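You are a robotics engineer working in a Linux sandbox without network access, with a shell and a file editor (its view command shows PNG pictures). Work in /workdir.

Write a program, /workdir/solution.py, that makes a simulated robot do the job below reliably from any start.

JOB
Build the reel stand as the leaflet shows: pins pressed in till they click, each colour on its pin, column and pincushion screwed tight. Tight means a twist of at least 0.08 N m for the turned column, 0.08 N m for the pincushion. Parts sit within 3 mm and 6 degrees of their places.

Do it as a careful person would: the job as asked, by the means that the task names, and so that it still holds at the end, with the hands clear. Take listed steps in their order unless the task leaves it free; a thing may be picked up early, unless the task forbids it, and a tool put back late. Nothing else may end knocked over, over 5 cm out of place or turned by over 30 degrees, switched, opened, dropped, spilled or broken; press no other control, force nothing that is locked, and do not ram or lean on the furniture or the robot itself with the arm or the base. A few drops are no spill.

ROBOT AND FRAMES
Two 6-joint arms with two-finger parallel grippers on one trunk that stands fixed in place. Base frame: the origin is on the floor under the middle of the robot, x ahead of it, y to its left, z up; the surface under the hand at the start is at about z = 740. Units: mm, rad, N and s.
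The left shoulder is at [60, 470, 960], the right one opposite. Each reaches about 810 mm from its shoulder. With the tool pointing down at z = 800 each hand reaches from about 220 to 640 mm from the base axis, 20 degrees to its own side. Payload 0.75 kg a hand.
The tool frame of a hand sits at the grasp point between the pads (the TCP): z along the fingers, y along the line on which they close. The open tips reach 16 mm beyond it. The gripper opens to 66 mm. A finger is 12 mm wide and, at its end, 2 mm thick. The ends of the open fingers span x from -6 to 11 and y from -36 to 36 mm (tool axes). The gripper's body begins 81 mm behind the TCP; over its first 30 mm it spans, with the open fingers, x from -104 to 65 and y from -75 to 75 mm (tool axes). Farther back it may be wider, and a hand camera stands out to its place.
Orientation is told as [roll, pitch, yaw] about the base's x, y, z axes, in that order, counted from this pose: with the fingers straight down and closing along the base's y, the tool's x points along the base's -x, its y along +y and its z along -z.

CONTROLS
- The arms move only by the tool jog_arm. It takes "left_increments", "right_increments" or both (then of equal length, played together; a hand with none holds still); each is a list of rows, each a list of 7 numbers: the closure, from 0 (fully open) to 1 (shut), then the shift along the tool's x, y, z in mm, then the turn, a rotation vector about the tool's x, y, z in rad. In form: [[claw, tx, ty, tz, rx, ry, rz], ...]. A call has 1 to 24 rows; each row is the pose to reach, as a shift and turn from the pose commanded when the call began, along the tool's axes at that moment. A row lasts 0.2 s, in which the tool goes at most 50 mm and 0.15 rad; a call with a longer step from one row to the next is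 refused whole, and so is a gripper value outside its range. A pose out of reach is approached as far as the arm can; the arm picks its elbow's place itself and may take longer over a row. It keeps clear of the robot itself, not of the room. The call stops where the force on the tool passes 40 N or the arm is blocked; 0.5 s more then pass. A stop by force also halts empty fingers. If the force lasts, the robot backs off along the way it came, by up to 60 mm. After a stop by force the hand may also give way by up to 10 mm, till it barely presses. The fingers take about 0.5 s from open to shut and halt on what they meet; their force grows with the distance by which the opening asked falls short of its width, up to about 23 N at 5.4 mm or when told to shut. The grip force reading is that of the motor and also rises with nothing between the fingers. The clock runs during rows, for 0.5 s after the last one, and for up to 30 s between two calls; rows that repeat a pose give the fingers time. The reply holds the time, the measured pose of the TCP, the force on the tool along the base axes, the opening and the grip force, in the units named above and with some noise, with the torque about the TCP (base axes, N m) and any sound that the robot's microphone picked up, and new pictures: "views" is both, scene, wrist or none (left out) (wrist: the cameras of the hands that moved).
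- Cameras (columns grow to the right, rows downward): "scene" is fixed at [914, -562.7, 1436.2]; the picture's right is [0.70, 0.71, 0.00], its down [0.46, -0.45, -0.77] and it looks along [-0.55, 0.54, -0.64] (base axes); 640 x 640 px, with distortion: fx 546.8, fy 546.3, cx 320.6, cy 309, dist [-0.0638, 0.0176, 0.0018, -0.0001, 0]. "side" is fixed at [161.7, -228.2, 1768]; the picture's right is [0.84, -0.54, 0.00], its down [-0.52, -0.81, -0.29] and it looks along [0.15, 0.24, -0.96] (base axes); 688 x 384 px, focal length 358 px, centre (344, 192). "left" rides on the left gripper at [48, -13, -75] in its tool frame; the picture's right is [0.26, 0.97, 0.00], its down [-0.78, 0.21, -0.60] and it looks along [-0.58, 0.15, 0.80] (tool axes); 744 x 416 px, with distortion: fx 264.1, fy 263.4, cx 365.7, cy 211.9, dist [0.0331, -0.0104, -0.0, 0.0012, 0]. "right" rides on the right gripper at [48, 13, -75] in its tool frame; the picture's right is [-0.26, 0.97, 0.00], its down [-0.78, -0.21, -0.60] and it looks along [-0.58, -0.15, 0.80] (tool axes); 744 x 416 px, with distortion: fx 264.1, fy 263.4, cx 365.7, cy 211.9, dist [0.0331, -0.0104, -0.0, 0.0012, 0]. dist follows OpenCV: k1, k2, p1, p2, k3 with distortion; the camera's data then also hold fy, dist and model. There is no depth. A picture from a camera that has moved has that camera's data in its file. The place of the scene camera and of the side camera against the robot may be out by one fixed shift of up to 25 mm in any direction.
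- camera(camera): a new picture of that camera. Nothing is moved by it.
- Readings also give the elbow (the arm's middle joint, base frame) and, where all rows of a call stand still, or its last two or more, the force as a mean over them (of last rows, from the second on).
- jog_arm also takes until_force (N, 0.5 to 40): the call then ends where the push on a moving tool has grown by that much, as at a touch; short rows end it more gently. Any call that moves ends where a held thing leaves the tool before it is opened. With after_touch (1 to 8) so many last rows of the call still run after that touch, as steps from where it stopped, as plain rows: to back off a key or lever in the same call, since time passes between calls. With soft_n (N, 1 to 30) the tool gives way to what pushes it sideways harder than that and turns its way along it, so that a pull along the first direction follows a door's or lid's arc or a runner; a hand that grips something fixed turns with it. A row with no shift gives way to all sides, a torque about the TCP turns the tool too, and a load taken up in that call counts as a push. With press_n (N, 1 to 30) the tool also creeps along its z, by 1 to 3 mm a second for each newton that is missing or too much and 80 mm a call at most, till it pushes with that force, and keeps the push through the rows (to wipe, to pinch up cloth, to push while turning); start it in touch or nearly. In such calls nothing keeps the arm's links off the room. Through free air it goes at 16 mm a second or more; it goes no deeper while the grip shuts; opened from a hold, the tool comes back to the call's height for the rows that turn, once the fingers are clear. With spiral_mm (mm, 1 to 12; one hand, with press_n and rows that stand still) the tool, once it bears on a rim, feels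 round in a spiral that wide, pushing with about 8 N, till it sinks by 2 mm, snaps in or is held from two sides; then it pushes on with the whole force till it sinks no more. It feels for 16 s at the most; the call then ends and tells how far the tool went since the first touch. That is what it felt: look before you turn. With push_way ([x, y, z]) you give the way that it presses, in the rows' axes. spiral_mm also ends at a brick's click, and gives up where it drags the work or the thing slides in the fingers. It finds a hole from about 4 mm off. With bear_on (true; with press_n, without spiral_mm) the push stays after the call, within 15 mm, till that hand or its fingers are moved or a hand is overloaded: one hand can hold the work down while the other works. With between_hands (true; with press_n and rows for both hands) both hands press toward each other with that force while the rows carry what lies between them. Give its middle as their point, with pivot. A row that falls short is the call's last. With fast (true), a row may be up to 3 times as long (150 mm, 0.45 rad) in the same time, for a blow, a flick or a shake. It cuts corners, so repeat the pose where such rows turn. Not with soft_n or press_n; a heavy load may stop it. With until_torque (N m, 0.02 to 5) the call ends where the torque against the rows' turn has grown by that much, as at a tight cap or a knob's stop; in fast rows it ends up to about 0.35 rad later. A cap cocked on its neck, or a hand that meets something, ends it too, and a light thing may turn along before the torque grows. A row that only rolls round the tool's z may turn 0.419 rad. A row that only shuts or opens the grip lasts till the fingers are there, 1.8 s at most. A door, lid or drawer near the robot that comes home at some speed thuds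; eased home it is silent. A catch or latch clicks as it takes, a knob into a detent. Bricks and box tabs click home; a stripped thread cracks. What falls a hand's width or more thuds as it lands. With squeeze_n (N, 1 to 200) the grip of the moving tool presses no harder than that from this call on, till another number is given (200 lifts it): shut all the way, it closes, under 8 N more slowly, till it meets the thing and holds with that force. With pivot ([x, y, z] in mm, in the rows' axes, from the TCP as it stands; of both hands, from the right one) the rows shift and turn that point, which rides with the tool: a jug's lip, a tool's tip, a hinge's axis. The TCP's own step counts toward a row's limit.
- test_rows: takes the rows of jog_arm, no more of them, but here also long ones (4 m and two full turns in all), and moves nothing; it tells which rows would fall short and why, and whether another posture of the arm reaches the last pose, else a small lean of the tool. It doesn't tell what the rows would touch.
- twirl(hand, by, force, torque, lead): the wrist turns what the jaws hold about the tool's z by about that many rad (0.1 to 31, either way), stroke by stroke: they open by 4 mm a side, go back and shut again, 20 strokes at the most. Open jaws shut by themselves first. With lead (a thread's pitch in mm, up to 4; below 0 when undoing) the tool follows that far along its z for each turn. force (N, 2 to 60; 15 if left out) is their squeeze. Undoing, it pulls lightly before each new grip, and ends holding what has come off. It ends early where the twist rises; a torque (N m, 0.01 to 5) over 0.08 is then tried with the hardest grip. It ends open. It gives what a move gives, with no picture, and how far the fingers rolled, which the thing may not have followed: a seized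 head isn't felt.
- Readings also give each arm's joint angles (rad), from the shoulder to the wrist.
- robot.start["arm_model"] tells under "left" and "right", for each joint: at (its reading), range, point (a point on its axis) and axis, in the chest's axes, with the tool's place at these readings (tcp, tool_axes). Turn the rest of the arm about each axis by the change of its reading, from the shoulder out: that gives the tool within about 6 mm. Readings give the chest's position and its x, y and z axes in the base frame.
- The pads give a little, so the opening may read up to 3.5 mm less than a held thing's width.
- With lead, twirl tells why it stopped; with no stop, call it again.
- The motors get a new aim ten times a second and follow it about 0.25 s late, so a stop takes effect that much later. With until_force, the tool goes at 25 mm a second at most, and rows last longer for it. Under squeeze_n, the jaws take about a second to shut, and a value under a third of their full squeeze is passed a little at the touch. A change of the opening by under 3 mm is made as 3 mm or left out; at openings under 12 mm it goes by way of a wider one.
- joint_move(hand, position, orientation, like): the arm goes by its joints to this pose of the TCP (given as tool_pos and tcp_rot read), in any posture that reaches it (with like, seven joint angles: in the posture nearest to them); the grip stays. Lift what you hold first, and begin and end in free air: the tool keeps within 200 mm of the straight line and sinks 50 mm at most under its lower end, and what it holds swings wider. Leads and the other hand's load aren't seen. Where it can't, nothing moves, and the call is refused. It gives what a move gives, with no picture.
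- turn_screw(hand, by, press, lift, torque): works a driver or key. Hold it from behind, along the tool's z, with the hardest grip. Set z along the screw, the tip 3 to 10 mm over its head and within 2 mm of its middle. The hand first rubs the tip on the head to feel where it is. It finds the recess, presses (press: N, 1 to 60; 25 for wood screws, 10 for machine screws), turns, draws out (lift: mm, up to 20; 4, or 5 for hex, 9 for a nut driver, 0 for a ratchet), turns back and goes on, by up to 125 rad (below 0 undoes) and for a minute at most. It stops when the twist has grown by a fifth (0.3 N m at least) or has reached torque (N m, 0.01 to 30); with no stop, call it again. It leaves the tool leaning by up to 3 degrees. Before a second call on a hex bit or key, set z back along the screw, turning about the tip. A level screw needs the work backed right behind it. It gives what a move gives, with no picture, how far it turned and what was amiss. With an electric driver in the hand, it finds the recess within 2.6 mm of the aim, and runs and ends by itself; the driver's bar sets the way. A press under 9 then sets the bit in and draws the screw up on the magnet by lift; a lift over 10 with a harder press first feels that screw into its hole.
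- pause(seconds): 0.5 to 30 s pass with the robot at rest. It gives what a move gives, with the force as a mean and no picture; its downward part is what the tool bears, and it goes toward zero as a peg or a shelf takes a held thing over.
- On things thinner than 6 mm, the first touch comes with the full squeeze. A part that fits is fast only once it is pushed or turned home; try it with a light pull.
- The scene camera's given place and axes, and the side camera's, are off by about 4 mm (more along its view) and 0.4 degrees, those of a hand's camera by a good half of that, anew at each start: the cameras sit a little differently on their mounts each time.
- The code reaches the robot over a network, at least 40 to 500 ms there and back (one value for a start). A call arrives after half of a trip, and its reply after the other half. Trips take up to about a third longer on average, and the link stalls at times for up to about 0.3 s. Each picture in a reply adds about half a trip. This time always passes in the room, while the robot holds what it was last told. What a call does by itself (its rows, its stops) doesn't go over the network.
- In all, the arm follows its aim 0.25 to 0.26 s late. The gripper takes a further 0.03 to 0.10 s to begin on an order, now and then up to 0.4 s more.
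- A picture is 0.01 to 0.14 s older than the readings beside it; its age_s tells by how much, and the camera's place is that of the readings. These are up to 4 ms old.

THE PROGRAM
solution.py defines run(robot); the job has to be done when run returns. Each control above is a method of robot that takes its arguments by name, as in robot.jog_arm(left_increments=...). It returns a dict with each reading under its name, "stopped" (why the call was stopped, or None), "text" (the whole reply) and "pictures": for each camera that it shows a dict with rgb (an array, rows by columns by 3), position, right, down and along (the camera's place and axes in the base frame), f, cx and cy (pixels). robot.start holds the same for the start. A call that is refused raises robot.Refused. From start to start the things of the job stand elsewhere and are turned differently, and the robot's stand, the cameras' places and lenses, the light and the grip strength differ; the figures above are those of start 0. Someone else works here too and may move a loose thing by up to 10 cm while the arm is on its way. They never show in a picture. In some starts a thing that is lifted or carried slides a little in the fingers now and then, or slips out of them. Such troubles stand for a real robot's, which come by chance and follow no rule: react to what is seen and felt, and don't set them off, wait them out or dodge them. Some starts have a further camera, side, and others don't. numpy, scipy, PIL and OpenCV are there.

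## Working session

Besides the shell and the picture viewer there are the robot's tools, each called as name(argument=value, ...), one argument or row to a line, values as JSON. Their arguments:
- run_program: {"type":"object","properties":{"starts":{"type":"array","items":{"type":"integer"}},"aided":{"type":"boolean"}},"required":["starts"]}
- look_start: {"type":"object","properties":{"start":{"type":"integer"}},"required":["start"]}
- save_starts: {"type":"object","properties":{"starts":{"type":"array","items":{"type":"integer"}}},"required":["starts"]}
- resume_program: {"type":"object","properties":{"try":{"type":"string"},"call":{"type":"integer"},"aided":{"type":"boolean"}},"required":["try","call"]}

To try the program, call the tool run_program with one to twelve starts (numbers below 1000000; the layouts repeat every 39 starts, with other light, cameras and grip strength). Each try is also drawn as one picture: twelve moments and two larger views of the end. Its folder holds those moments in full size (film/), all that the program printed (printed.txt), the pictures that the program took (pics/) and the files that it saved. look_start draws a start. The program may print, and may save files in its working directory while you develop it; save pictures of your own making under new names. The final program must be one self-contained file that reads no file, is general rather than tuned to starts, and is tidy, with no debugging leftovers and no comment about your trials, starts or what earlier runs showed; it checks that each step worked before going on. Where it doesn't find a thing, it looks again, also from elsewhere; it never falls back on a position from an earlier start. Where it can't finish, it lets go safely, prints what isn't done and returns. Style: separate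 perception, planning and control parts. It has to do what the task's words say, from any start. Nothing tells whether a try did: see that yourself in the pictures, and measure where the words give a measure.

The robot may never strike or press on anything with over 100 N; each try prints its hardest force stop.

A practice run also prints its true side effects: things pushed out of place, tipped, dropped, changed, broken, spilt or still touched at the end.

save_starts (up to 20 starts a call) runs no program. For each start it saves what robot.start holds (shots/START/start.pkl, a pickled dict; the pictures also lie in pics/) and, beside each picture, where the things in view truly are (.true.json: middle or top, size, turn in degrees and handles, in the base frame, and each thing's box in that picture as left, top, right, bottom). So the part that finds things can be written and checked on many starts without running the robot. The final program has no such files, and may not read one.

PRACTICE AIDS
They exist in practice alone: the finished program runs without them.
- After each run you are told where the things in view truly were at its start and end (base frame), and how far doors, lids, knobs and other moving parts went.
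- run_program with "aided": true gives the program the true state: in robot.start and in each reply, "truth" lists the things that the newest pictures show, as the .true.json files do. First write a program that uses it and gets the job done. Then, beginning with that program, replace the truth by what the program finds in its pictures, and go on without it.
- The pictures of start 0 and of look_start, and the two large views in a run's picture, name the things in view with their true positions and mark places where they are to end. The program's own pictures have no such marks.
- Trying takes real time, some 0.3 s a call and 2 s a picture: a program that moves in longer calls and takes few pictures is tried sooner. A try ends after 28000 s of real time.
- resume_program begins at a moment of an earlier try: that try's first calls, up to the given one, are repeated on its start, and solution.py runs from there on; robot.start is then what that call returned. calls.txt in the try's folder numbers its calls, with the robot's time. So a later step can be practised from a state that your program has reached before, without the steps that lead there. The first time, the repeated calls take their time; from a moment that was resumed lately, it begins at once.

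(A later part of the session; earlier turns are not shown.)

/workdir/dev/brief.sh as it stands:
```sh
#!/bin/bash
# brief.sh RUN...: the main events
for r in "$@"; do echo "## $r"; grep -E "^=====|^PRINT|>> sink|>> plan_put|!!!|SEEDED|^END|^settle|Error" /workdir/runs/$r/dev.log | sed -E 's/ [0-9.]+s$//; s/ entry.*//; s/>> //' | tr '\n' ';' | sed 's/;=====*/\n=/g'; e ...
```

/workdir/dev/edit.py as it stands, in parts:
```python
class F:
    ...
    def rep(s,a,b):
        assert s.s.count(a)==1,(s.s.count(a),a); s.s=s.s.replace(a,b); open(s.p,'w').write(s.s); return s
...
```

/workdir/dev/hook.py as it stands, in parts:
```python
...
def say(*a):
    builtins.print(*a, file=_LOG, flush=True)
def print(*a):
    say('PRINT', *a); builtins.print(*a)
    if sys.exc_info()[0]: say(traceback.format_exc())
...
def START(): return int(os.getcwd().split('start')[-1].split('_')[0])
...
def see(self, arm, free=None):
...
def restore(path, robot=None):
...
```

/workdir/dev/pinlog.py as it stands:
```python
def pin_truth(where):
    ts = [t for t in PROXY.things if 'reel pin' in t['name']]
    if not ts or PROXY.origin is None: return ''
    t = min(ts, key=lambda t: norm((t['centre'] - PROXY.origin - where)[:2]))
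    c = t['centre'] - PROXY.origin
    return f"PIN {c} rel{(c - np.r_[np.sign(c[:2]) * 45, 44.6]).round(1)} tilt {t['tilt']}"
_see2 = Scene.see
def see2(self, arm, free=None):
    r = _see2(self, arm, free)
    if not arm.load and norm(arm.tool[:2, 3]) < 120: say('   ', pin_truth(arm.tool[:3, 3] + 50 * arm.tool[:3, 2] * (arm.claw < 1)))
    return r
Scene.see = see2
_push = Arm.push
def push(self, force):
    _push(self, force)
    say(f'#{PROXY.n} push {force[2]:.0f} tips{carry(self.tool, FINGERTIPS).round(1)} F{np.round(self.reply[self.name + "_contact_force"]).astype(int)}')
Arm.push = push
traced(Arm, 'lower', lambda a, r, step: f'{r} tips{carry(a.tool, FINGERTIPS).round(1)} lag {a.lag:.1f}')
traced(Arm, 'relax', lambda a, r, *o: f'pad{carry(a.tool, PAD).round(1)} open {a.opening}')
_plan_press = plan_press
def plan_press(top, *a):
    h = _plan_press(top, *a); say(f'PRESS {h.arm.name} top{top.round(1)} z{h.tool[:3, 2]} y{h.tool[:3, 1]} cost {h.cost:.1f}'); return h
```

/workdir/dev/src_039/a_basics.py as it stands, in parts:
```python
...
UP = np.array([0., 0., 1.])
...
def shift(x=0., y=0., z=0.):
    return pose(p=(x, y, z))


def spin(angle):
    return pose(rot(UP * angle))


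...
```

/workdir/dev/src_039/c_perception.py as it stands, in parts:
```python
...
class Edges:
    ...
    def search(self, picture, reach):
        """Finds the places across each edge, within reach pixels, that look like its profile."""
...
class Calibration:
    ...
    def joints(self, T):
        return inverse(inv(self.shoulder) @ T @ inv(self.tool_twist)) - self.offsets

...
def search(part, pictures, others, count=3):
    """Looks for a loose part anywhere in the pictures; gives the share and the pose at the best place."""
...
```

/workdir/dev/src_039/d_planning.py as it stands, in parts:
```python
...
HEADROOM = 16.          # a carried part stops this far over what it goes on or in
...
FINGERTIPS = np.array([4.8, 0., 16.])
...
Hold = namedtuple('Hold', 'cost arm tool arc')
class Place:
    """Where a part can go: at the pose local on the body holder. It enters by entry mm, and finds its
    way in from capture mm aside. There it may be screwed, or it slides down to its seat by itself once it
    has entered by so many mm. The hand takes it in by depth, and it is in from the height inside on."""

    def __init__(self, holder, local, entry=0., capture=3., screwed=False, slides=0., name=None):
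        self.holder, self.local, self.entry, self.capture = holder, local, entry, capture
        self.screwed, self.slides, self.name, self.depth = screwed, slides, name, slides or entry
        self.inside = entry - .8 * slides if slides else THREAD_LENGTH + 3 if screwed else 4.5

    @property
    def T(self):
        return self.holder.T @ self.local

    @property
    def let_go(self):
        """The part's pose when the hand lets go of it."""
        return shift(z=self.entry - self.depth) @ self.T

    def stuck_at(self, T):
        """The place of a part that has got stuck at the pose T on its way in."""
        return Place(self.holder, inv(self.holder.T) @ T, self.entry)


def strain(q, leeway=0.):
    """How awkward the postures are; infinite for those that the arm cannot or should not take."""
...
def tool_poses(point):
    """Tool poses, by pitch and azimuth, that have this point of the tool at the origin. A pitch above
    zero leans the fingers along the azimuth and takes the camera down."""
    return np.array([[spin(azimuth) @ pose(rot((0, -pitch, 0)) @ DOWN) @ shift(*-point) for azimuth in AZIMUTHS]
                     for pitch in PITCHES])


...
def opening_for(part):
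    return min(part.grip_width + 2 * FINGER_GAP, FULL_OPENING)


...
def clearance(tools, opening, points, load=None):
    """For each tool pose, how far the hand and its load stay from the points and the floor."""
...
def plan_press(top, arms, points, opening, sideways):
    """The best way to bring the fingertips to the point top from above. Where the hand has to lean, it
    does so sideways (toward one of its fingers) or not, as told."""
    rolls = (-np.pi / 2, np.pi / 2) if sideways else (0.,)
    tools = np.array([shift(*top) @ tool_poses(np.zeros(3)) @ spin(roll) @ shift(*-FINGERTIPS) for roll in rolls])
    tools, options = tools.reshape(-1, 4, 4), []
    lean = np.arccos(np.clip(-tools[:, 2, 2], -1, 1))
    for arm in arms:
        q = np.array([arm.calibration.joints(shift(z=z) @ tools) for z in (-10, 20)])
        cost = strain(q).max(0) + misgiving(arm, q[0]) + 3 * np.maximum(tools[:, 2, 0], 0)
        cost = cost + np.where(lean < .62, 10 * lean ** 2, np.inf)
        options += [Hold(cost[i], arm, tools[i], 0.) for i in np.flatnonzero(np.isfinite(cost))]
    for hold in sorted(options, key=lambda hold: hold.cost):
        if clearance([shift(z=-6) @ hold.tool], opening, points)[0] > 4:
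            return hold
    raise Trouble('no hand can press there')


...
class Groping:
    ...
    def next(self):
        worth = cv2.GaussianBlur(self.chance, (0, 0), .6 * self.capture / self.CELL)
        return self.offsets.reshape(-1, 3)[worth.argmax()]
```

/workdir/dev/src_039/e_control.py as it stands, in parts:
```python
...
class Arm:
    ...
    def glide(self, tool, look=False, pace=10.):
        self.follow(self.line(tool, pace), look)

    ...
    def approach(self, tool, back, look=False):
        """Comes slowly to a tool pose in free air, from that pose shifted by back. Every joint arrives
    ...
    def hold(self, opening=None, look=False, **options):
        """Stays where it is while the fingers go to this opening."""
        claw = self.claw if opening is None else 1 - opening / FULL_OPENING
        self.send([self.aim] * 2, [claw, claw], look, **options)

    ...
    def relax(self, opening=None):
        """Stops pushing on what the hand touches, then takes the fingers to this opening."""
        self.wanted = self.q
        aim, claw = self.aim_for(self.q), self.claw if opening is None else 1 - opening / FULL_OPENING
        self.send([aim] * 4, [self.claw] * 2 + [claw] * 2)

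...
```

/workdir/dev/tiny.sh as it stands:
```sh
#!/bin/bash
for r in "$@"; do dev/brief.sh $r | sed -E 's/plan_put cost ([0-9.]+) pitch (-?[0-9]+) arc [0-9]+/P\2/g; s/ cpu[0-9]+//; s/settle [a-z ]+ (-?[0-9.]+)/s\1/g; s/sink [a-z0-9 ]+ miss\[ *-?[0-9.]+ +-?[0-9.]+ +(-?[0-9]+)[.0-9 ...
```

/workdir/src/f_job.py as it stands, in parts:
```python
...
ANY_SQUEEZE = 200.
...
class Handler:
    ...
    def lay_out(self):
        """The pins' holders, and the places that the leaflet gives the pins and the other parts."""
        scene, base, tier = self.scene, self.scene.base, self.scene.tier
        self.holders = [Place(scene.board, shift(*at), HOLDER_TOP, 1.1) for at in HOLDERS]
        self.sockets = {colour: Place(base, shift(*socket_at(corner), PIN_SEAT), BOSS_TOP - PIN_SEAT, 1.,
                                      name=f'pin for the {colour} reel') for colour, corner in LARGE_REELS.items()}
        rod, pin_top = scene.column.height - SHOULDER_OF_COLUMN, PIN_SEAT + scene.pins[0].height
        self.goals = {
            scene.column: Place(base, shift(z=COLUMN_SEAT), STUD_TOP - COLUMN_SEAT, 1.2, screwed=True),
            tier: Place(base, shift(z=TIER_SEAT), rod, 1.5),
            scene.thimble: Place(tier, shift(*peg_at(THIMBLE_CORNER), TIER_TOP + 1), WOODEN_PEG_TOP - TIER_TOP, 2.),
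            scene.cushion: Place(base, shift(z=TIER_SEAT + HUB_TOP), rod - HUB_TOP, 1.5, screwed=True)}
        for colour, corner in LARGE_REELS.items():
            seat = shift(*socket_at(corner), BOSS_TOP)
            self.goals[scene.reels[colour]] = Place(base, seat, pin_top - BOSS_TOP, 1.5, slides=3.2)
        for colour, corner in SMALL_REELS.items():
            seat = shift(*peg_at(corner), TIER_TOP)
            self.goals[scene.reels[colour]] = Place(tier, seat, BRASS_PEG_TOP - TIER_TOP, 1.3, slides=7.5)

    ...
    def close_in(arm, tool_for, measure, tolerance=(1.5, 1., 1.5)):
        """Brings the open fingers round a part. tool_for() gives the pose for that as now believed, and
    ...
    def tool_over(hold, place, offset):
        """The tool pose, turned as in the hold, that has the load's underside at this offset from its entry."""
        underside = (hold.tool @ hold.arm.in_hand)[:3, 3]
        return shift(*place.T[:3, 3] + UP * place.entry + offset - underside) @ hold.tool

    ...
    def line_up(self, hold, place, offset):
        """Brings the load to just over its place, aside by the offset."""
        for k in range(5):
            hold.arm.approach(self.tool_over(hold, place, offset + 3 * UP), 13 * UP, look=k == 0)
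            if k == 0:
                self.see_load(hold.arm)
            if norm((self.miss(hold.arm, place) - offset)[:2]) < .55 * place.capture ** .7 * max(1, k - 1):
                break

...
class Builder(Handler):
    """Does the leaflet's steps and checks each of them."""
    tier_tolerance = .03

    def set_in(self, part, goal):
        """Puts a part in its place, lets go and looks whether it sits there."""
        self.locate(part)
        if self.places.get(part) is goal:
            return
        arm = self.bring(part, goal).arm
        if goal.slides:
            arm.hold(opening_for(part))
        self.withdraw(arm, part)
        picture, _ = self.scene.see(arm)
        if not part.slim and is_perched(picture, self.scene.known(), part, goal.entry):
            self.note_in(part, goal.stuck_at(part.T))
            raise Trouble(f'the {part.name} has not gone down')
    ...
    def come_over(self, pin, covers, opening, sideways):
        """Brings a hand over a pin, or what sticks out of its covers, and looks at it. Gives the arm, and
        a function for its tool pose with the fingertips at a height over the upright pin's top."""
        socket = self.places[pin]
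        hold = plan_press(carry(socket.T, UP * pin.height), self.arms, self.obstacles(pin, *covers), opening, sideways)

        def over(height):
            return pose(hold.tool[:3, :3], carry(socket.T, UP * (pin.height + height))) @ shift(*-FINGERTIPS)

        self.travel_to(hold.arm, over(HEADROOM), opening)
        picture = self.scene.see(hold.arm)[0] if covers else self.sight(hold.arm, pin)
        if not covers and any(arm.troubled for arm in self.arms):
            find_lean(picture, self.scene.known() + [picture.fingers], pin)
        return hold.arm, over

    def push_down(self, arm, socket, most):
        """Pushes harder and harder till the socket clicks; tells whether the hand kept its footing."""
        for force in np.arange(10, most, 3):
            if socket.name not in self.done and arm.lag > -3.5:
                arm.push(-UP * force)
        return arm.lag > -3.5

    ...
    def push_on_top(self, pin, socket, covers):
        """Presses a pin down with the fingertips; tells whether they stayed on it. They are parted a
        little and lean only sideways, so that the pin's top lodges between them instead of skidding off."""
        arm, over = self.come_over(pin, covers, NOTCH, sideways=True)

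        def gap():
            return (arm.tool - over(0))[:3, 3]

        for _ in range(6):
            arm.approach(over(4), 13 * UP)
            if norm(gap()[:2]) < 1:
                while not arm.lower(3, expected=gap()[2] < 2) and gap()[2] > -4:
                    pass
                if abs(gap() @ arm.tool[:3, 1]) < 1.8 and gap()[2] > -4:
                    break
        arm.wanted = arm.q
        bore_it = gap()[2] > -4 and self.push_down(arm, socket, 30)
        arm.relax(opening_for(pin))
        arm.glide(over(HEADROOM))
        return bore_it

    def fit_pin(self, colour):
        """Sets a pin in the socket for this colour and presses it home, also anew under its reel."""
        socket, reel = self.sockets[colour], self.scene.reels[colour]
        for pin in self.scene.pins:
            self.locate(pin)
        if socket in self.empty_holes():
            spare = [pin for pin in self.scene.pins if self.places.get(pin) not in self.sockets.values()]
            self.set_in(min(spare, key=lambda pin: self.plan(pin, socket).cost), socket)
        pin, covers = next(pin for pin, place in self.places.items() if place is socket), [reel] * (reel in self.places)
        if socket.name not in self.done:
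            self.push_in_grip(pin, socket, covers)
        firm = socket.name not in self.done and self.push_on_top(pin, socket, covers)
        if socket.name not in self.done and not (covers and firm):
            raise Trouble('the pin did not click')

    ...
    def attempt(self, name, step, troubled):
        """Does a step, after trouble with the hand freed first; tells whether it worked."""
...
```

```bash
cd /workdir; python - <<'P'
exec(open('dev/edit.py').read())
f=F('d_planning.py')
f.rep("""    for hold in sorted(options, key=lambda hold: hold.cost):
        if clearance([shift(z=-6) @ hold.tool], opening, points)[0] > 4:
            return hold
""","""    for least, hold in itertools.product((4, -3), sorted(options, key=lambda hold: hold.cost)):
        if clearance([shift(z=-6) @ hold.tool], opening, points)[0] > least:
            return hold
""")
f=F('f_job.py')
f.rep("""        for k in range(5):
            hold.arm.approach(self.tool_over(hold, place, offset + 3 * UP), 13 * UP, look=k == 0)
""","""        above = UP * (8 if place.slides else 3)
        for k in range(5):
            hold.arm.approach(self.tool_over(hold, place, offset + above), 13 * UP, look=k == 0)
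""")
P
cat > dev/z4.py <<'P'

def experiment(robot):
    global plan_press
    b = restore({343: '/workdir/runs/039_start343/state/0353.pkl', 345: '/workdir/runs/039_start345/state/0331.pkl'}[START()])
    socket, reel = b.sockets['green'], b.scene.reels['green']
    pin = next(p for p, pl in b.places.items() if pl is socket)
    normal = plan_press
    def with_lean(want):
        def planner(top, arms, points, opening, sideways):
            if not sideways: return normal(top, arms, points, opening, sideways)
            tools = np.array([shift(*top) @ tool_poses(np.zeros(3)) @ spin(roll) @ shift(*-FINGERTIPS) for roll in (-np.pi / 2, np.pi / 2)]).reshape(-1, 4, 4)
            lean = np.degrees(np.arccos(np.clip(-tools[:, 2, 2], -1, 1))); arm = arms[1]
            cost = strain(np.array([arm.calibration.joints(shift(z=z) @ tools) for z in (-10, 20)])).max(0)
            ok = np.flatnonzero(np.isfinite(cost) & (abs(lean - want) < 2))
            room = clearance(shift(z=-6) @ tools[ok], opening, points)
            i = (np.minimum(room, 4) - cost[ok]).argmax(); say('PRESS', want, room[i], cost[ok][i], tools[ok[i]][:3, 2])
            return Hold(0, arm, tools[ok[i]], 0)
        return planner
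    def pop():
        for k in range(2):
            if socket.name not in b.done: return
            arm, over = b.come_over(pin, [reel], opening_for(pin), sideways=False)
            b.close_in(arm, partial(over, -3), partial(b.scene.see, arm))
            arm.hold(0., squeeze_n=ANY_SQUEEZE); arm.wanted = arm.q; o = arm.opening
            for f in (4, 7, 10, 13):
                if socket.name in b.done and arm.lag < 4: arm.push(UP * f)
            say('PULL', f, o, arm.lag, socket.name in b.done)
            arm.relax(opening_for(pin)); arm.glide(over(HEADROOM), look=True); b.scene.see(arm)
    if START() == 343:
        say('ATTEMPT', b.attempt(socket.name, partial(b.fit_pin, 'green'), False))
    for want in (35, 30, 25, 35, 30, 35) if START() == 345 else (30, 35, 25, 30):
        try:
            plan_press = normal; pop()
            plan_press = with_lean(want)
            say('TOP', want, 'was home', socket.name in b.done, b.push_on_top(pin, socket, [reel]), socket.name in b.done)
        except (Trouble, ValueError) as t: say('TROUBLE', t)
P
./build.sh dev/hook.py dev/pinlog.py dev/y3.py dev/z4.py; grep -nE "^ *(353|331)[ :.]" runs/039_start343/calls.txt runs/039_start345/calls.txt | cut -c1-200
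```

```text
2640 solution.py
runs/039_start343/calls.txt:331:331 886.2 s jog_arm
runs/039_start343/calls.txt:353:353 941.1 s jog_arm
runs/039_start345/calls.txt:331:331 828.7 s jog_arm
runs/039_start345/calls.txt:353:353 866.8 s jog_arm
```

resume_program(
  try="039_start343",
  call=353,
  aided=true,
)

```text
start 343: the program ran to its end; ended at 1172 s after 106 calls; force stops 0; side effects: none; picture: runs/040_start343/film.png
truly, at the start (base frame, mm): large reel middle [426.0, 90.0, 767.0], turned 13.0 degrees; large reel middle [509.0, 193.0, 767.0], turned 47.0 degrees; large reel middle [345.0, 204.0, 767.0], turned -142.0 degrees; large reel middle [415.0, 243.0, 767.0], turned 4.0 degrees; small reel middle [492.0, -458.0, 760.0], turned 169.0 degrees; small reel middle [326.0, -372.0, 754.0], turned -76.0 degrees; small reel middle [342.0, 15.0, 760.0], turned -23.0 degrees; upper tier middle [637.0, -347.0, 765.0], turned -42.0 degrees; silver thimble middle [533.0, -228.0, 757.0], turned -175.0 degrees; reel pin middle [593.0, 225.0, 774.0], turned -90.0 degrees; reel pin middle [593.0, 170.0, 774.0], turned -90.0 degrees; reel pin middle [593.0, 115.0, 774.0], turned -90.0 degrees; reel pin middle [593.0, 60.0, 774.0], turned -90.0 degrees; turned column middle [598.0, -230.0, 807.0], turned -90.0 degrees; pincushion middle [396.0, -97.0, 766.0], turned -10.0 degrees; stand parts board middle [498.0, -90.0, 749.0], turned -90.0 degrees
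truly, at the end (base frame, mm): large reel middle [425.0, 89.0, 767.0], turned 13.0 degrees; large reel middle [508.0, 192.0, 767.0], turned 47.0 degrees; large reel middle [588.0, -136.0, 793.0], turned 146.0 degrees; large reel middle [587.0, -46.0, 793.0], turned 94.0 degrees; small reel middle [491.0, -459.0, 760.0], turned 169.0 degrees; small reel middle [326.0, -372.0, 754.0], turned -76.0 degrees; small reel middle [341.0, 14.0, 760.0], turned -23.0 degrees; upper tier middle [636.0, -348.0, 765.0], turned -42.0 degrees; silver thimble middle [532.0, -229.0, 757.0], turned -175.0 degrees; reel pin middle [497.0, -46.0, 791.0], turned -178.0 degrees; reel pin middle [497.0, -136.0, 791.0], turned 164.0 degrees; reel pin middle [587.0, -46.0, 791.0], turned -124.0 degrees; reel pin middle [587.0, -136.0, 790.0], turned -134.0 degrees; turned column middle [542.0, -91.0, 824.0], turned -30.0 degrees; pincushion middle [395.0, -98.0, 766.0], turned -10.0 degrees; stand foot middle [542.0, -91.0, 760.0], turned -90.0 degrees
```

resume_program(
  try="039_start345",
  call=331,
  aided=true,
)

```text
start 345: the program ran to its end; ended at 1011 s after 85 calls; force stops 0; side effects: none; picture: runs/041_start345/film.png
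truly, at the start (base frame, mm): large reel middle [328.0, 43.0, 765.0], turned 31.0 degrees; large reel middle [518.0, 268.0, 767.0], turned -160.0 degrees; large reel middle [416.0, -185.0, 767.0], turned 5.0 degrees; large reel middle [532.0, 197.0, 767.0], turned 148.0 degrees; small reel middle [493.0, -463.0, 760.0], turned 116.0 degrees; small reel middle [465.0, -362.0, 760.0], turned 39.0 degrees; small reel middle [501.0, -210.0, 760.0], turned -150.0 degrees; upper tier middle [618.0, -360.0, 765.0], turned -4.0 degrees; silver thimble middle [377.0, -27.0, 757.0], turned -180.0 degrees; reel pin middle [593.0, 225.0, 774.0], turned -90.0 degrees; reel pin middle [593.0, 170.0, 774.0], turned -90.0 degrees; reel pin middle [593.0, 115.0, 774.0], turned -90.0 degrees; reel pin middle [593.0, 60.0, 774.0], turned -90.0 degrees; turned column middle [598.0, -230.0, 807.0], turned -90.0 degrees; pincushion middle [426.0, 54.0, 766.0], turned 108.0 degrees; stand parts board middle [498.0, -90.0, 749.0], turned -90.0 degrees
truly, at the end (base frame, mm): large reel middle [328.0, 43.0, 765.0], turned 31.0 degrees; large reel middle [518.0, 268.0, 767.0], turned -160.0 degrees; large reel middle [587.0, -136.0, 793.0], turned -52.0 degrees; large reel middle [588.0, -45.0, 793.0], turned 29.0 degrees; small reel middle [493.0, -463.0, 760.0], turned 116.0 degrees; small reel middle [465.0, -362.0, 760.0], turned 39.0 degrees; small reel middle [501.0, -210.0, 760.0], turned -150.0 degrees; upper tier middle [618.0, -360.0, 765.0], turned -4.0 degrees; silver thimble middle [377.0, -27.0, 757.0], turned -180.0 degrees; reel pin middle [497.0, -46.0, 791.0], turned -55.0 degrees; reel pin middle [497.0, -136.0, 791.0], turned -64.0 degrees; reel pin middle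 [587.0, -136.0, 791.0], turned 178.0 degrees; reel pin middle [587.0, -46.0, 791.0], turned -148.0 degrees; turned column middle [542.0, -91.0, 824.0], turned -15.0 degrees; pincushion middle [426.0, 54.0, 766.0], turned 108.0 degrees; stand foot middle [542.0, -91.0, 760.0], turned -90.0 degrees
```

```bash
cd /workdir; for r in 040_start343 041_start345; do grep -E "None pop|None snap|RESULT|PRESS|PULL|TOP|TROUBLE|ATTEMPT|PRINT|Error|push -|PIN" runs/$r/dev.log | sed -E 's/ +/ /g; s/\[ /[/g; s/ \]/]/g; s/PIN \[[^]]*\] //' | uniq | cut -c1-150; echo; done
```

```text
PRESS right top[45. 43.6 73.2] z[0.43 0.25 -0.87] y[-0.5 0.87 0.] cost 2.9
#359 push -10 tips[44.7 44.8 70.1] F[-4 -4 8]
#360 push -13 tips[45.1 45.1 69.9] F[2 1 12]
#361 push -16 tips[44.6 44.9 69.9] F[-2 -1 15]
#362 push -19 tips[44.5 44.6 69.9] F[3 2 18]
#363 jog_arm !!! None snap
#363 push -22 tips[44.8 44.6 69.9] F[6 5 21]
RESULT in_grip gre r lean 30 gap[0.6 1.2 3.] grip 33 -> gap[1.6 0.2 3.] open 4.6 n 5 held True click True
#364 jog_arm !!! None pop
PRESS right top[44.8 44.4 73.2] z[0.57 0. -0.82] y[0.82 0. 0.57] cost 4.4
#372 push -10 tips[43.1 44.6 72.3] F[0 1 9]
#373 jog_arm !!! None snap
#373 push -13 tips[42.4 43.2 71.3] F[0 -1 11]
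RESULT on_top gre r lean 34 gap[0.7 -0.3 0.2] grip 4 -> gap[-0.9 -2.5 0.6] open 3.8 n 2 held True click True
ATTEMPT True
PRESS right top[44.2 44.1 73.2] z[0.57 0. -0.82] y[0. 1. 0.] cost 4.3
#380 jog_arm !!! None pop
PULL 13 0.0 0.920730482502089 False
PRESS 30 -1.685584649603598 0.4157242848108962 [0.48 0.13 -0.87]
#388 push -10 tips[44.5 44.2 71.4] F[4 3 10]
#389 jog_arm !!! None snap
#389 push -13 tips[42.2 43.5 71.3] F[-3 -4 12]
RESULT on_top gre r lean 30 gap[0.1 -0. 1.4] grip 3 -> gap[0. -2.7 0.7] open 3.0 n 2 held True click True
TOP 30 was home False True True
PRESS right top[44.1 44. 73.2] z[0.57 0. -0.82] y[0. 1. 0.] cost 4.4
#396 jog_arm !!! None pop
PULL 13 0.0 1.0461600735480554 False
PRESS 35 7.0923254047428514 0.719968617309558 [0.57 0. -0.82]
#404 push -10 tips[44. 43.8 71.9] F[0 0 10]
#405 push -13 tips[43.2 43. 71.6] F[-2 -2 12]
#406 jog_arm !!! None snap
#406 push -16 tips[42.8 43.3 71.4] F[-3 -3 16]
RESULT on_top gre r lean 35 gap[0.4 -0.2 0.8] grip 4 -> gap[-0.2 -2. 0.9] open 3.4 n 3 held True click True
TOP 35 was home False True True
PRESS right top[44. 43.5 73.2] z[0.57 0. -0.82] y[0. 1. 0.] cost 4.3
PULL 13 0.0 7.275972095458698 True
PRESS right top[44.7 44.5 73.3] z[0.57 0. -0.82] y[0. 1. 0.] cost 4.5
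#422 jog_arm !!! None pop
PULL 13 0.0 0.9502787499013574 False
PRESS 25 -2.511225426098484 0.8125436219428368 [0.37 0.21 -0.91]
#440 push -10 tips[42.5 43.2 72.9] F[-4 -4 9]
#441 jog_arm !!! None snap
#441 push -13 tips[43.5 44. 72.8] F[3 3 13]
RESULT on_top gre r lean 25 gap[-0.5 -0.9 0.3] grip 0 -> gap[-0.1 0.3 0.4] open 1.5 n 2 held True click True
TOP 25 was home False True True
PRESS right top[43.6 43.9 73.3] z[0.57 0. -0.82] y[0. 1. 0.] cost 4.4
#448 jog_arm !!! None pop
PULL 13 0.0 4.5878495984829755 False
PRESS 30 -1.458741172401183 0.432719103314735 [0.48 0.13 -0.87]
#456 push -10 tips[44.3 44.5 73.5] F[0 0 10]
#457 jog_arm !!! None snap
#457 push -13 tips[43.6 43.7 73.3] F[-1 0 12]
RESULT on_top gre r lean 30 gap[0.5 1.5 0.2] grip 0 -> gap[-0.5 -0.5 -0.2] open 0.8 n 2 held True click True
TOP 30 was home False True True

PRESS 35 7.006458821559107 0.9955539278980083 [0.57 0. -0.82]
#339 push -10 tips[43.7 43.3 72.] F[-2 0 9]
#340 jog_arm !!! None snap
#340 push -13 tips[43.3 43.2 71.9] F[-2 -1 12]
RESULT on_top gre r lean 35 gap[0.4 0.2 0.5] grip 3 -> gap[-0.6 -1.5 0.4] open 3.1 n 2 held True click True
TOP 35 was home False True True
PRESS right top[44.3 43.7 73.1] z[0.57 0. -0.82] y[0. 1. 0.] cost 5.0
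#347 jog_arm !!! None pop
PULL 13 0.0 1.0020452820726125 False
PRESS 30 -2.153486012453456 0.6220905007004469 [0.48 0.13 -0.87]
#357 push -10 tips[41.5 44.6 71.7] F[3 4 7]
RESULT on_top gre r lean 29 gap[1.8 2.9 -4.4] grip 2 -> gap[1.3 -3.3 -0.2] open 2.3 n 1 held False click False
TOP 30 was home False False False
PRESS 25 -3.8330873806043613 1.1075391049206782 [0.3 0.3 -0.91]
#367 push -10 tips[45.4 44.2 72.9] F[-2 -2 8]
#368 jog_arm !!! None snap
#368 push -13 tips[45.6 44.2 72.9] F[2 2 13]
RESULT on_top gre r lean 25 gap[1.2 -1.7 0.7] grip 0 -> gap[0.9 -0.2 0.4] open 2.0 n 2 held True click True
TOP 25 was home False True True
PRESS right top[44.7 44.6 73.2] z[0.43 0.25 -0.87] y[-0.5 0.87 0.] cost 3.1
#375 jog_arm !!! None pop
PULL 13 0.0 5.364411783383099 False
PRESS 35 7.043915966622663 1.0724804271884492 [0.57 0. -0.82]
#384 push -10 tips[44.5 43.1 73.5] F[-2 -1 12]
#385 jog_arm !!! None snap
#385 push -13 tips[42.9 43.2 71.1] F[1 3 12]
RESULT on_top gre r lean 35 gap[0.2 1.7 0.7] grip 3 -> gap[-0.7 -2.4 0.9] open 3.1 n 2 held True click True
TOP 35 was home False True True
PRESS right top[44.4 43.9 73.2] z[0.57 0. -0.82] y[0. 1. 0.] cost 5.2
#392 jog_arm !!! None pop
PULL 13 0.0 2.254897800755348 False
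PRESS 30 -2.155885337138912 0.6039921756116234 [0.48 0.13 -0.87]
#402 push -10 tips[41. 43.7 71.6] F[1 3 9]
#403 push -13 tips[40.9 43.8 71.4] F[3 4 11]
#404 jog_arm !!! None snap
#404 push -16 tips[40.9 43.6 71.4] F[0 0 13]
RESULT on_top gre r lean 29 gap[0.8 -1.5 -1.6] grip 4 -> gap[0.2 -4.1 -0.2] open 3.1 n 3 held True click True
#405 jog_arm !!! None pop
TOP 30 was home False True False
PRESS 35 7.237016469741448 1.3404808407973399 [0.57 0. -0.82]
#413 push -10 tips[44.9 43.8 71.6] F[-1 1 9]
#414 jog_arm !!! None snap
#414 push -13 tips[43.9 43.7 71.5] F[-4 -4 12]
RESULT on_top gre r lean 35 gap[0.4 0.6 2.1] grip 3 -> gap[-0.2 -1.5 1.1] open 2.7 n 2 held True click True
TOP 35 was home False True True
```

```bash
cd /workdir; cat > dev/z5.py <<'P'
import re,glob,numpy as np
np.set_printoptions(precision=2,suppress=True)
rows=[]
for f in sorted(glob.glob('/workdir/runs/03[49]_start*/dev.log')+glob.glob('/workdir/runs/021_start*/dev.log')):
    L=open(f).read().split('\n'); on=False
    for i,l in enumerate(L):
        if l.startswith('====='): on=bool(re.search(r'= (blue|green|red|yellow) reel t',l)); col=l.split()[1]
        if '>> plan_put' in l: pop=False; pitch=int(re.search(r'pitch (-?\d+)',l)[1]); appop=False; errs=[]
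        if not on: continue
        if 'None pop' in l: pop=True
        if '>> line_up' in l: appop=pop; lu=np.array(re.search(r'miss\[(.*?)\]',l)[1].split(),float)
        m=re.search(r'#\d+ t\d+ (new|sink) ([lr]) ',l)
        if m: arm=m[2]
        m=re.search(r'>> sink \w+ reel miss\[(.*?)\] entry 48',l)
        if m:
            miss=np.array(m[1].split(),float)
            snap=any('None snap' in x for x in L[i:i+4])
            rows.append((arm,col,pitch,lu,miss,pop,appop,snap)); pop=False
for arm in 'lr':
    for p in (0,1):
        r=[x for x in rows if x[0]==arm and x[5]==p and not x[6] and x[4][2]<46]
        M=np.array([x[4] for x in r]); U=np.array([x[3] for x in r])
        print(arm,'pop' if p else 'ok ',len(r),'miss mean',M.mean(0),'sd',M.std(0),'|xy|',np.hypot(*M.T[:2]).mean().round(2),'lineup',U.mean(0),U.std(0),'resnap',sum(x[7] for x in r))
print('approach pops',[(x[0],x[1],x[2]) for x in rows if x[6]])
print('misses',sum(x[4][2]>=46 for x in rows),len(rows))
for z0,z1 in ((38,42),(42,43),(43,44),(44,45),(45,46)):
    r=[x for x in rows if z0<=x[4][2]<z1 and not x[6]]; print(z0,z1,len(r),sum(x[5] for x in r))
P
python dev/z5.py
```

```text
l ok  39 miss mean [-0.31 -0.05 44.98] sd [0.56 0.55 0.73] |xy| 0.75 lineup [ 0.01  0.09 51.29] [0.45 0.52 0.99] resnap 0
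l pop 24 miss mean [-0.18 -0.14 43.58] sd [0.56 0.65 0.98] |xy| 0.79 lineup [-0.07  0.06 51.37] [0.48 0.53 1.25] resnap 19
r ok  53 miss mean [-0.09 -0.2  45.08] sd [0.7  0.74 0.57] |xy| 0.89 lineup [-0.12  0.09 51.66] [0.48 0.46 0.75] resnap 0
r pop 19 miss mean [-0.25 -0.43 43.67] sd [0.76 0.76 1.16] |xy| 1.12 lineup [-0.15  0.12 51.98] [0.61 0.44 0.96] resnap 13
approach pops [('l', 'yellow', 40), ('l', 'green', 50), ('l', 'green', 45), ('l', 'yellow', 40), ('l', 'green', 45)]
misses 6 146
38 42 3 3
42 43 13 13
43 44 17 8
44 45 40 15
45 46 62 4
```

```bash
cd /workdir; python - <<'P'
exec(open('dev/edit.py').read())
f=F('d_planning.py')
f.rep('''    """Where a part can go: at the pose local on the body holder. It enters by entry mm, and finds its
    way in from capture mm aside. There it may be screwed, or it slides down to its seat by itself once it
    has entered by so many mm. The hand takes it in by depth, and it is in from the height inside on."""

    def __init__(self, holder, local, entry=0., capture=3., screwed=False, slides=0., name=None):
        self.holder, self.local, self.entry, self.capture = holder, local, entry, capture
''','''    """Where a part can go: at the pose local on the body holder. It enters by entry mm, and finds its
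    way in from capture mm aside. There it may be screwed, or it slides down to its seat by itself once it
    has entered by so many mm. The hand lines it up hover mm over the entry and takes it in by depth, and
    it is in from the height inside on."""

    def __init__(self, holder, local, entry=0., capture=3., screwed=False, slides=0., hover=3., name=None):
        self.holder, self.local, self.entry, self.capture, self.hover = holder, local, entry, capture, hover
''')
f=F('f_job.py')
f.rep("""        above = UP * (8 if place.slides else 3)
        for k in range(5):
            hold.arm.approach(self.tool_over(hold, place, offset + above), 13 * UP, look=k == 0)
""","""        for k in range(5):
            hold.arm.approach(self.tool_over(hold, place, offset + place.hover * UP), 13 * UP, look=k == 0)
""")
f.rep("1.5, slides=3.2)","1.5, slides=3.2, hover=7.)")
f.rep('''        """Presses a pin down with the fingertips; tells whether they stayed on it. They are parted a
        little and lean only sideways, so that the pin's top lodges between them instead of skidding off."""
''','''        """Presses a pin down with the fingertips; tells whether it bore the whole push without a click. They
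        are parted a little and lean only sideways, so that the pin's top lodges between them."""
''')
f.rep("""        bore_it = gap()[2] > -4 and self.push_down(arm, socket, 30)
""","""        bore_it = gap()[2] > -4 and self.push_down(arm, socket, 30) and socket.name not in self.done
""")
f.rep("""        firm = socket.name not in self.done and self.push_on_top(pin, socket, covers)
        if socket.name not in self.done and not (covers and firm):
""","""        firm = socket.name not in self.done and self.push_on_top(pin, socket, covers)
        if socket.name not in self.done and not (covers and firm and self.retrying):
""")
f.rep("if not covers and any(arm.troubled for arm in self.arms):","if not covers and self.retrying:")
f.rep('''    tier_tolerance = .03

''','''    tier_tolerance = .03

    @property
    def retrying(self):
        return any(arm.troubled for arm in self.arms)

''')
P
grep -n "Place(" src/*.py | cut -c1-160; sed -n 1,130p src/c_perception.py
```

```text
src/d_planning.py:39:        return Place(self.holder, inv(self.holder.T) @ T, self.entry)
src/d_planning.py:197:    starts = [Place(start.holder, inv(start.holder.T) @ levelled(part, T), start.entry) for T in ends_up]
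src/d_planning.py:228:    return [Place(board, T) for T in poses]
src/f_job.py:27:        self.holders = [Place(scene.board, shift(*at), HOLDER_TOP, 1.1) for at in HOLDERS]
src/f_job.py:28:        self.sockets = {colour: Place(base, shift(*socket_at(corner), PIN_SEAT), BOSS_TOP - PIN_SEAT, 1.,
src/f_job.py:32:            scene.column: Place(base, shift(z=COLUMN_SEAT), STUD_TOP - COLUMN_SEAT, 1.2, screwed=True),
src/f_job.py:33:            tier: Place(base, shift(z=TIER_SEAT), rod, 1.5),
src/f_job.py:34:            scene.thimble: Place(tier, shift(*peg_at(THIMBLE_CORNER), TIER_TOP + 1), WOODEN_PEG_TOP - TIER_TOP, 2.),
src/f_job.py:35:            scene.cushion: Place(base, shift(z=TIER_SEAT + HUB_TOP), rod - HUB_TOP, 1.5, screwed=True)}
src/f_job.py:38:            self.goals[scene.reels[colour]] = Place(base, seat, pin_top - BOSS_TOP, 1.5, slides=3.2, hover=7.)
src/f_job.py:41:            self.goals[scene.reels[colour]] = Place(tier, seat, BRASS_PEG_TOP - TIER_TOP, 1.3, slides=7.5)
src/f_job.py:385:        start = self.places.get(part, Place(self.scene.board, part.T))
src/f_job.py:546:        now = Place(self.scene.base, inv(self.scene.base.T) @ part.T, screwed=screwed)
# =================================================================================== PERCEPTION

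OPPONENTS = np.array([[.25, .35, .2], [1., -1., 0], [.5, .5, -1.]], np.float32).T
PROFILE_STEP, PROFILE_HALF = .5, 10     # profiles across an edge: pixels a sample, samples a side
COLOUR_CAP = .33                        # colours farther apart than this are simply different


def hue(rgb):
    """Colour features that change little with the light."""
    logs = np.log(np.maximum(rgb, 0) + 10)
    return np.stack([logs[..., 0] - logs[..., 1], logs[..., 2] - logs[..., 1], .22 * logs[..., 1]], -1)


def tones(rgb):
    return rgb @ OPPONENTS


def colour_gap(a, b):
    return np.minimum(norm(a - b), COLOUR_CAP)


def mirrored(rays, normals, place):
    """The colours of dull steel at this place: it shows the ceiling or the ground, and is tinted by the ground."""
    level = floor_at(place)
    ground = np.array(COLOURS['oak' if level > 0 else 'table' if level < 0 else 'mat'])
    skyward = .5 + .5 * np.tanh(2.5 * (rays[:, 2:] - 2 * (rays * normals).sum(1)[:, None] * normals[:, 2:]) + .2)
    return skyward * (105 + .5 * ground) + (1 - skyward) * (18 + .62 * ground)


class Picture:
    """An undistorted picture with its camera's pose T; blind marks pixels that show nothing of use."""

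    def __init__(self, shot):
        self.f, self.centre = shot['f'], np.array([shot['cx'], shot['cy']])
        self.size = np.array(shot['rgb'].shape[1::-1])
        ideal = np.array([[self.f, 0, shot['cx']], [0, self.f, shot['cy']], [0, 0, 1]])
        lens = ideal.copy()
        lens[1, 1] = shot.get('fy', self.f)
        u, v = cv2.initUndistortRectifyMap(lens, np.array(shot.get('dist', np.zeros(5)), float), None, ideal,
                                           tuple(self.size), cv2.CV_32FC1)
        self.rgb = cv2.remap(shot['rgb'].astype(np.float32), u, v, cv2.INTER_CUBIC, borderMode=cv2.BORDER_REPLICATE)
        self.blind = (u < 2) | (v < 2) | (u > self.size[0] - 3) | (v > self.size[1] - 3)
        axes = Rotation.from_matrix(np.c_[shot['right'], shot['down'], shot['along']]).as_matrix()
        self.T, self.smooth = pose(axes, shot['position']), self.blurred(.7)

    @property
    def eye(self):
        return self.T[:3, 3]

    def pixels(self, local):
        return local[..., :2] / np.maximum(local[..., 2:], 2) * self.f + self.centre

    def project(self, points):
        return self.pixels(carry(inv(self.T), points))

    def rays(self, uv):
        return unit(np.concatenate([(uv - self.centre) / self.f, np.ones(uv.shape[:-1] + (1,))], -1)) @ self.T[:3, :3].T

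    def shows(self, uv, border=3):
        inside = ((uv > border) & (uv < self.size - 1 - border)).all(-1)
        at = np.where(inside[..., None], uv, 0).round().astype(int)
        return inside & ~self.blind[at[..., 1], at[..., 0]]

    def sample(self, uv, image=None):
        uv = uv.astype(np.float32)
        return cv2.remap(self.rgb if image is None else image, uv[..., 0], uv[..., 1], cv2.INTER_LINEAR,
                         borderMode=cv2.BORDER_REPLICATE)

    def grid(self, step, low=(0, 0), high=None):
        high = self.size if high is None else high
        return np.dstack(np.meshgrid(np.arange(low[0], high[0], step), np.arange(low[1], high[1], step)))

    def render(self, bodies, uv):
        """Depth, index of the body and colour that the models give at these pixels."""
        shape, rays = uv.shape[:-1], self.rays(uv.reshape(-1, 2))
        depth, who = np.full(len(rays), np.inf), np.full(len(rays), -1)
        colour = np.tile(np.array(COLOURS['room'], float), (len(rays), 1))
        for i, body in enumerate(bodies):
            R = body.T[:3, :3]
            eye = (self.eye - body.T[:3, 3]) @ R
            for solid in body.solids:
                to_centre = R @ (solid.centre - eye)
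                beyond = to_centre @ to_centre - solid.radius ** 2
                k = np.flatnonzero(rays @ to_centre > (np.sqrt(beyond) if beyond > 0 else -np.inf))
                if len(k):
                    far, normal, paint = solid.cast(eye, rays[k] @ R)
                    nearer = far < depth[k]
                    k, normal, paint = k[nearer], normal[nearer] @ R.T, paint[nearer]
                    colour[k] = paint * (.62 + .38 * np.maximum(normal[:, 2:], -.3))
                    if (paint < 0).any():
                        colour[k] = np.where(paint < 0, mirrored(rays[k], normal, body.T[:3, 3]), colour[k])
                    depth[k], who[k] = far[nearer], i
        return depth.reshape(shape), who.reshape(shape), colour.reshape(shape + (3,))

    def open_to(self, points, bodies):
        """Which of the points the picture shows with none of the bodies well in front of them."""
        uv = self.project(points)
        return self.shows(uv) & (self.render(bodies, uv)[0] > norm(points - self.eye) - 25)

    def balance(self, bodies):
        """Scales the colours so that the mat and the table come out as in the models."""
        uv = self.grid(9)
        depth, who, colour = self.render(bodies, uv)
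        place = self.eye + self.rays(uv) * np.minimum(depth, 1e4)[..., None]
        floor = (who == 0) & self.shows(uv) & (place[..., 0] < 140) & (np.abs(place[..., 1]) < 440)
        mat = floor & (place[..., 2] > -1)
        use = mat if mat.sum() > 60 else floor
        if use.sum() > 20:
            self.rgb *= np.median(colour[use] / np.maximum(self.sample(uv)[use], 1), axis=0).astype(np.float32)
            self.smooth = self.blurred(.7)

    def outline(self, points, margin):
        """The pixels within margin of the points' convex outline."""
        mask = np.zeros(self.blind.shape, np.uint8)
        cv2.fillConvexPoly(mask, cv2.convexHull(self.project(points).round().astype(np.int32)), 1)
        return cv2.dilate(mask, cv2.getStructuringElement(cv2.MORPH_ELLIPSE, (2 * margin + 1,) * 2)) > 0

    def hide(self, fingers):
        for hull in fingers.solids:
            self.blind |= self.outline(carry(fingers.T, hull.corners), 4)

    def blurred(self, sigma):
        return tones(cv2.GaussianBlur(self.rgb, (0, 0), sigma))


class Edges:
    """Points on the edges that the wanted bodies should show, each with the colour profile across it."""

    def __init__(self, picture, bodies, wanted=None, pitch=5):
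        found = [(np.zeros((0, 3)), np.zeros((0, 3)), np.zeros(0, int))]
```

```bash
cd /workdir; dev/tiny.sh 039_start336 039_start337 039_start338 039_start340 039_start342 039_start335; grep -n "blue reel" runs/039_start336/dev.log | grep -E "search|find|PRINT|=====|settle" | cut -c1-150; grep -n "blue reel" runs/039_start337/dev.log | grep -E "search|find|PRINT|=====|settle" | cut -c1-150;  grep -n "thimble" runs/039_start340/dev.log | grep -E "search|find|PRINT|=====|settle|support" | cut -c1-150
```

```text
## 039_start336 = blue P10 9 1 P15 1 snap = green P25 0 snap = yellow P30 1 snap = red P10 1 snap = column P25 3 = blue ! = blue P20 pop 42 snap = green P30 43 = yellow P30 45 = red P15 44 = upper tier P20 0 = bare tier = orange P40 11 = purple P15 13 = pink s0.49 s-0.45 ! = pink P21 12 = thimble s0.47 P25 0 tier = loaded tier = pincushion s0.48 P30 9 4 

## 039_start337 = blue P30 1 P16 0 snap = green P30 9 9 1 P31 0 snap = yellow P30 10 1 P16 11 2 snap = red P30 10 1 snap = column P20 3 = blue s-0.46 ! = blue P25 44 = green P50 pop snap 44 = yellow P5 -0 P6 45 = red P35 45 = upper tier P19 0 = bare tier = orange P20 9 = purple P11 11 = pink P20 14 = thimble s0.41 P25 0 tier = loaded tier = pincushion s0.45 P25 4 

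## 039_start338 = blue P30 0 P21 8 0 snap = green P30 9 1 P31 0 snap = yellow P30 9 1 P16 0 snap = red P30 8 1 snap = column P25 3 = blue P30 pop 43 = blue snap = green P45 45 = yellow P5 45 = red P30 45 = upper tier P20 -0 = bare tier = orange P21 12 = purple P10 12 = pink P60 19 19 19 19 19 12 = thimble s0.36 P25 -1 tier = loaded tier = pincushion s0.44 P30 3 

## 039_start340 = blue P20 1 P5 1 snap = green P35 9 0 snap = yellow P38 8 0 snap = red P20 1 snap = column P0 4 = blue P5 0 P10 45 = green P20 pop 41 snap = yellow P24 45 = red P25 45 = upper tier P10 0 = bare tier = orange P66 14 = purple P-10 12 = pink P10 14 = thimble s0.00 ! = thimble P25 0 tier = loaded tier = pincushion s0.47 P15 4 

## 039_start342 = blue P30 9 1 P20 0 snap = green P30 1 P31 0 snap = yellow P30 9 1 P16 2 snap = red P30 1 snap = column P25 3 = blue P25 pop 43 snap = green P49 pop 44 snap = yellow P5 -0 P5 45 = red P20 45 = upper tier P25 0 = bare tier = orange P21 10 = purple P10 14 = pink P26 19 14 = thimble P30 1 tier = loaded tier = pincushion P35 4 

## 039_start335 = blue P15 10 2 P16 1 snap = green P30 9 9 8 0 snap = yellow P30 9 1 snap = red P15 9 1 snap = column P25 4 = blue P5 0 P15 pop 42 = blue snap = green P30 44 = yellow P34 45 = red P16 pop 44 snap = upper tier P20 0 = bare tier = orange P21 10 = purple P11 12 = pink P21 12 = thimble P26 2 tier = loaded tier = pincushion s0.49 P29 4 

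38:search blue reel 0.01
39:>> find blue reel False  2.3s
56:========== pin for the blue reel t81 cpu33
518:========== blue reel t728 cpu61
537:search blue reel 0.22
538:>> find blue reel False  2.3s
539:PRINT blue reel: the blue reel is nowhere to be seen
552:========== blue reel t777 cpu65
559:search blue reel 0.45
560:>> find blue reel [-221.86   19.13   17.6 ]  0.9s
564:settle blue reel 0.66
38:search blue reel 0.48
39:>> find blue reel [-63.81 204.1   20.91]  2.4s
56:========== pin for the blue reel t75 cpu31
683:========== blue reel t828 cpu63
688:settle blue reel -0.46
689:PRINT blue reel: the blue reel is not where it was
705:========== blue reel t838 cpu65
712:search blue reel 0.44
713:>> find blue reel [-70.16 133.13  20.84]  0.9s
718:settle blue reel 0.76
46:search thimble 0.50
47:>> find thimble [ -10.27 -115.05   11.  ]  2.5s
842:========== thimble t1092 cpu106
846:settle thimble 0.00
847:PRINT thimble: the thimble is not where it was
863:========== thimble t1099 cpu108
870:search thimble 0.47
871:>> find thimble [-64.73 -90.74  11.02]  1.0s
875:settle thimble 0.50
932:support thimble 0.8
933:support thimble 0.58
934:support thimble 0.8
1129:support thimble None
1130:support thimble 0.42
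1131:support thimble 0.61
```

```bash
cd /workdir; grep -H -E "slipped|thud|missed the" runs/0*/printed.txt runs/0*/dev.log 2>/dev/null | grep -vE "raise |Trouble" | sed -E 's/ +/ /g; s#runs/##' | cut -c1-150 | head -50; echo; cat runs/0{21,22,23,34,35,39}*/printed.txt | grep -vE "^ |^Key|^Trace|built" | sed -E 's/^[^:]*: //; s/(blue|green|red|yellow|pink|purple|orange) //' | sort | uniq -c | sort -rn | head -30
```

```text
019_start77/printed.txt:thimble: the fingers missed the thimble
019_start77/printed.txt:thimble: the fingers missed the thimble
019_start77/printed.txt:thimble: the fingers missed the thimble
019_start77/printed.txt:thimble: the fingers missed the thimble
019_start77/printed.txt:thimble: the fingers missed the thimble
019_start77/printed.txt:thimble: the fingers missed the thimble
019_start77/printed.txt:thimble: the fingers missed the thimble
019_start77/printed.txt:thimble: the fingers missed the thimble
019_start99/printed.txt:yellow reel: the fingers missed the yellow reel
019_start99/printed.txt:yellow reel: the fingers missed the yellow reel
019_start99/printed.txt:yellow reel: the fingers missed the yellow reel
019_start99/printed.txt:yellow reel: the fingers missed the yellow reel
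019_start99/printed.txt:yellow reel: the fingers missed the yellow reel
019_start99/printed.txt:yellow reel: the fingers missed the yellow reel
019_start99/printed.txt:yellow reel: the fingers missed the yellow reel
019_start99/printed.txt:yellow reel: the fingers missed the yellow reel
026_start302/printed.txt:pin for the red reel: the fingers missed the pin 3
019_start77/dev.log:PRINT thimble: the fingers missed the thimble
019_start77/dev.log:PRINT thimble: the fingers missed the thimble
019_start77/dev.log:PRINT thimble: the fingers missed the thimble
019_start77/dev.log:PRINT thimble: the fingers missed the thimble
019_start77/dev.log:PRINT thimble: the fingers missed the thimble
019_start77/dev.log:PRINT thimble: the fingers missed the thimble
019_start77/dev.log:PRINT thimble: the fingers missed the thimble
019_start77/dev.log:PRINT thimble: the fingers missed the thimble
019_start99/dev.log:PRINT yellow reel: the fingers missed the yellow reel
019_start99/dev.log:PRINT yellow reel: the fingers missed the yellow reel
019_start99/dev.log:PRINT yellow reel: the fingers missed the yellow reel
019_start99/dev.log:PRINT yellow reel: the fingers missed the yellow reel
019_start99/dev.log:PRINT yellow reel: the fingers missed the yellow reel
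019_start99/dev.log:PRINT yellow reel: the fingers missed the yellow reel
019_start99/dev.log:PRINT yellow reel: the fingers missed the yellow reel
019_start99/dev.log:PRINT yellow reel: the fingers missed the yellow reel
021_start197/dev.log:#393 jog_arm !!! None thud
021_start197/dev.log:#440 jog_arm !!! None thud
026_start302/dev.log:PRINT pin for the red reel: the fingers missed the pin 3

     23 the pin did not click
     19 the reel is not where it was
     14 no hand can press there
     11 the thimble is nowhere to be seen
      8 the thimble has left its place
      8 no grip brings the pin 1 to its place
      7 no grip brings the pin 4 to its place
      5 the thimble is not where it was
      5 the reel is nowhere to be seen
      5 the pin 3 does not go in
      5 no grip brings the thimble to its place
      4 the upper tier does not stay at its turn
      4 the pincushion is not where it was
      3 the upper tier is not where it was
      2 thimble, check of the whole
      2 the pin 4 is not where it was
      2 pin for the reel, yellow reel, red reel, check of the large reels, upper tier, turn of the bare tier, orange reel, purple reel, pink reel, thimble, check of the loaded tier, turn of the loaded tier, pincushion, check of the whole
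      2 pin for the reel, pin for the yellow reel, pin for the red reel, column, blue reel, green reel, yellow reel, red reel, check of the large reels, upper tier, turn of the bare tier, orange reel, purple reel, pink reel, thimble, turn of the loaded tier, pincushion, check of the whole
      2 pin for the reel, column, blue reel, green reel, yellow reel, red reel, check of the large reels, upper tier, turn of the bare tier, orange reel, purple reel, pink reel, thimble, check of the loaded tier, turn of the loaded tier, pincushion, check of the whole
      1 thimble, check of the loaded tier, turn of the loaded tier, pincushion, check of the whole
      1 the upper tier does not go in
      1 the thimble does not go in
      1 the thimble does not get to its place
      1 the right arm was stopped: stopped in row 7 (right hand): the held thing left the tool; the commanded pose is now the measuone
      1 the right arm was stopped: stopped in row 6 (right hand): the held thing left the tool; the commanded pose is now the measuone
      1 the reel has not gone down
      1 the pin 3 is not where it was
      1 the pin 2 does not go in
      1 the pin 1 is not where it was
      1 the left arm was stopped: stopped in row 11 (left hand): the held thing left the tool; the commanded pose is now the measuone
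```

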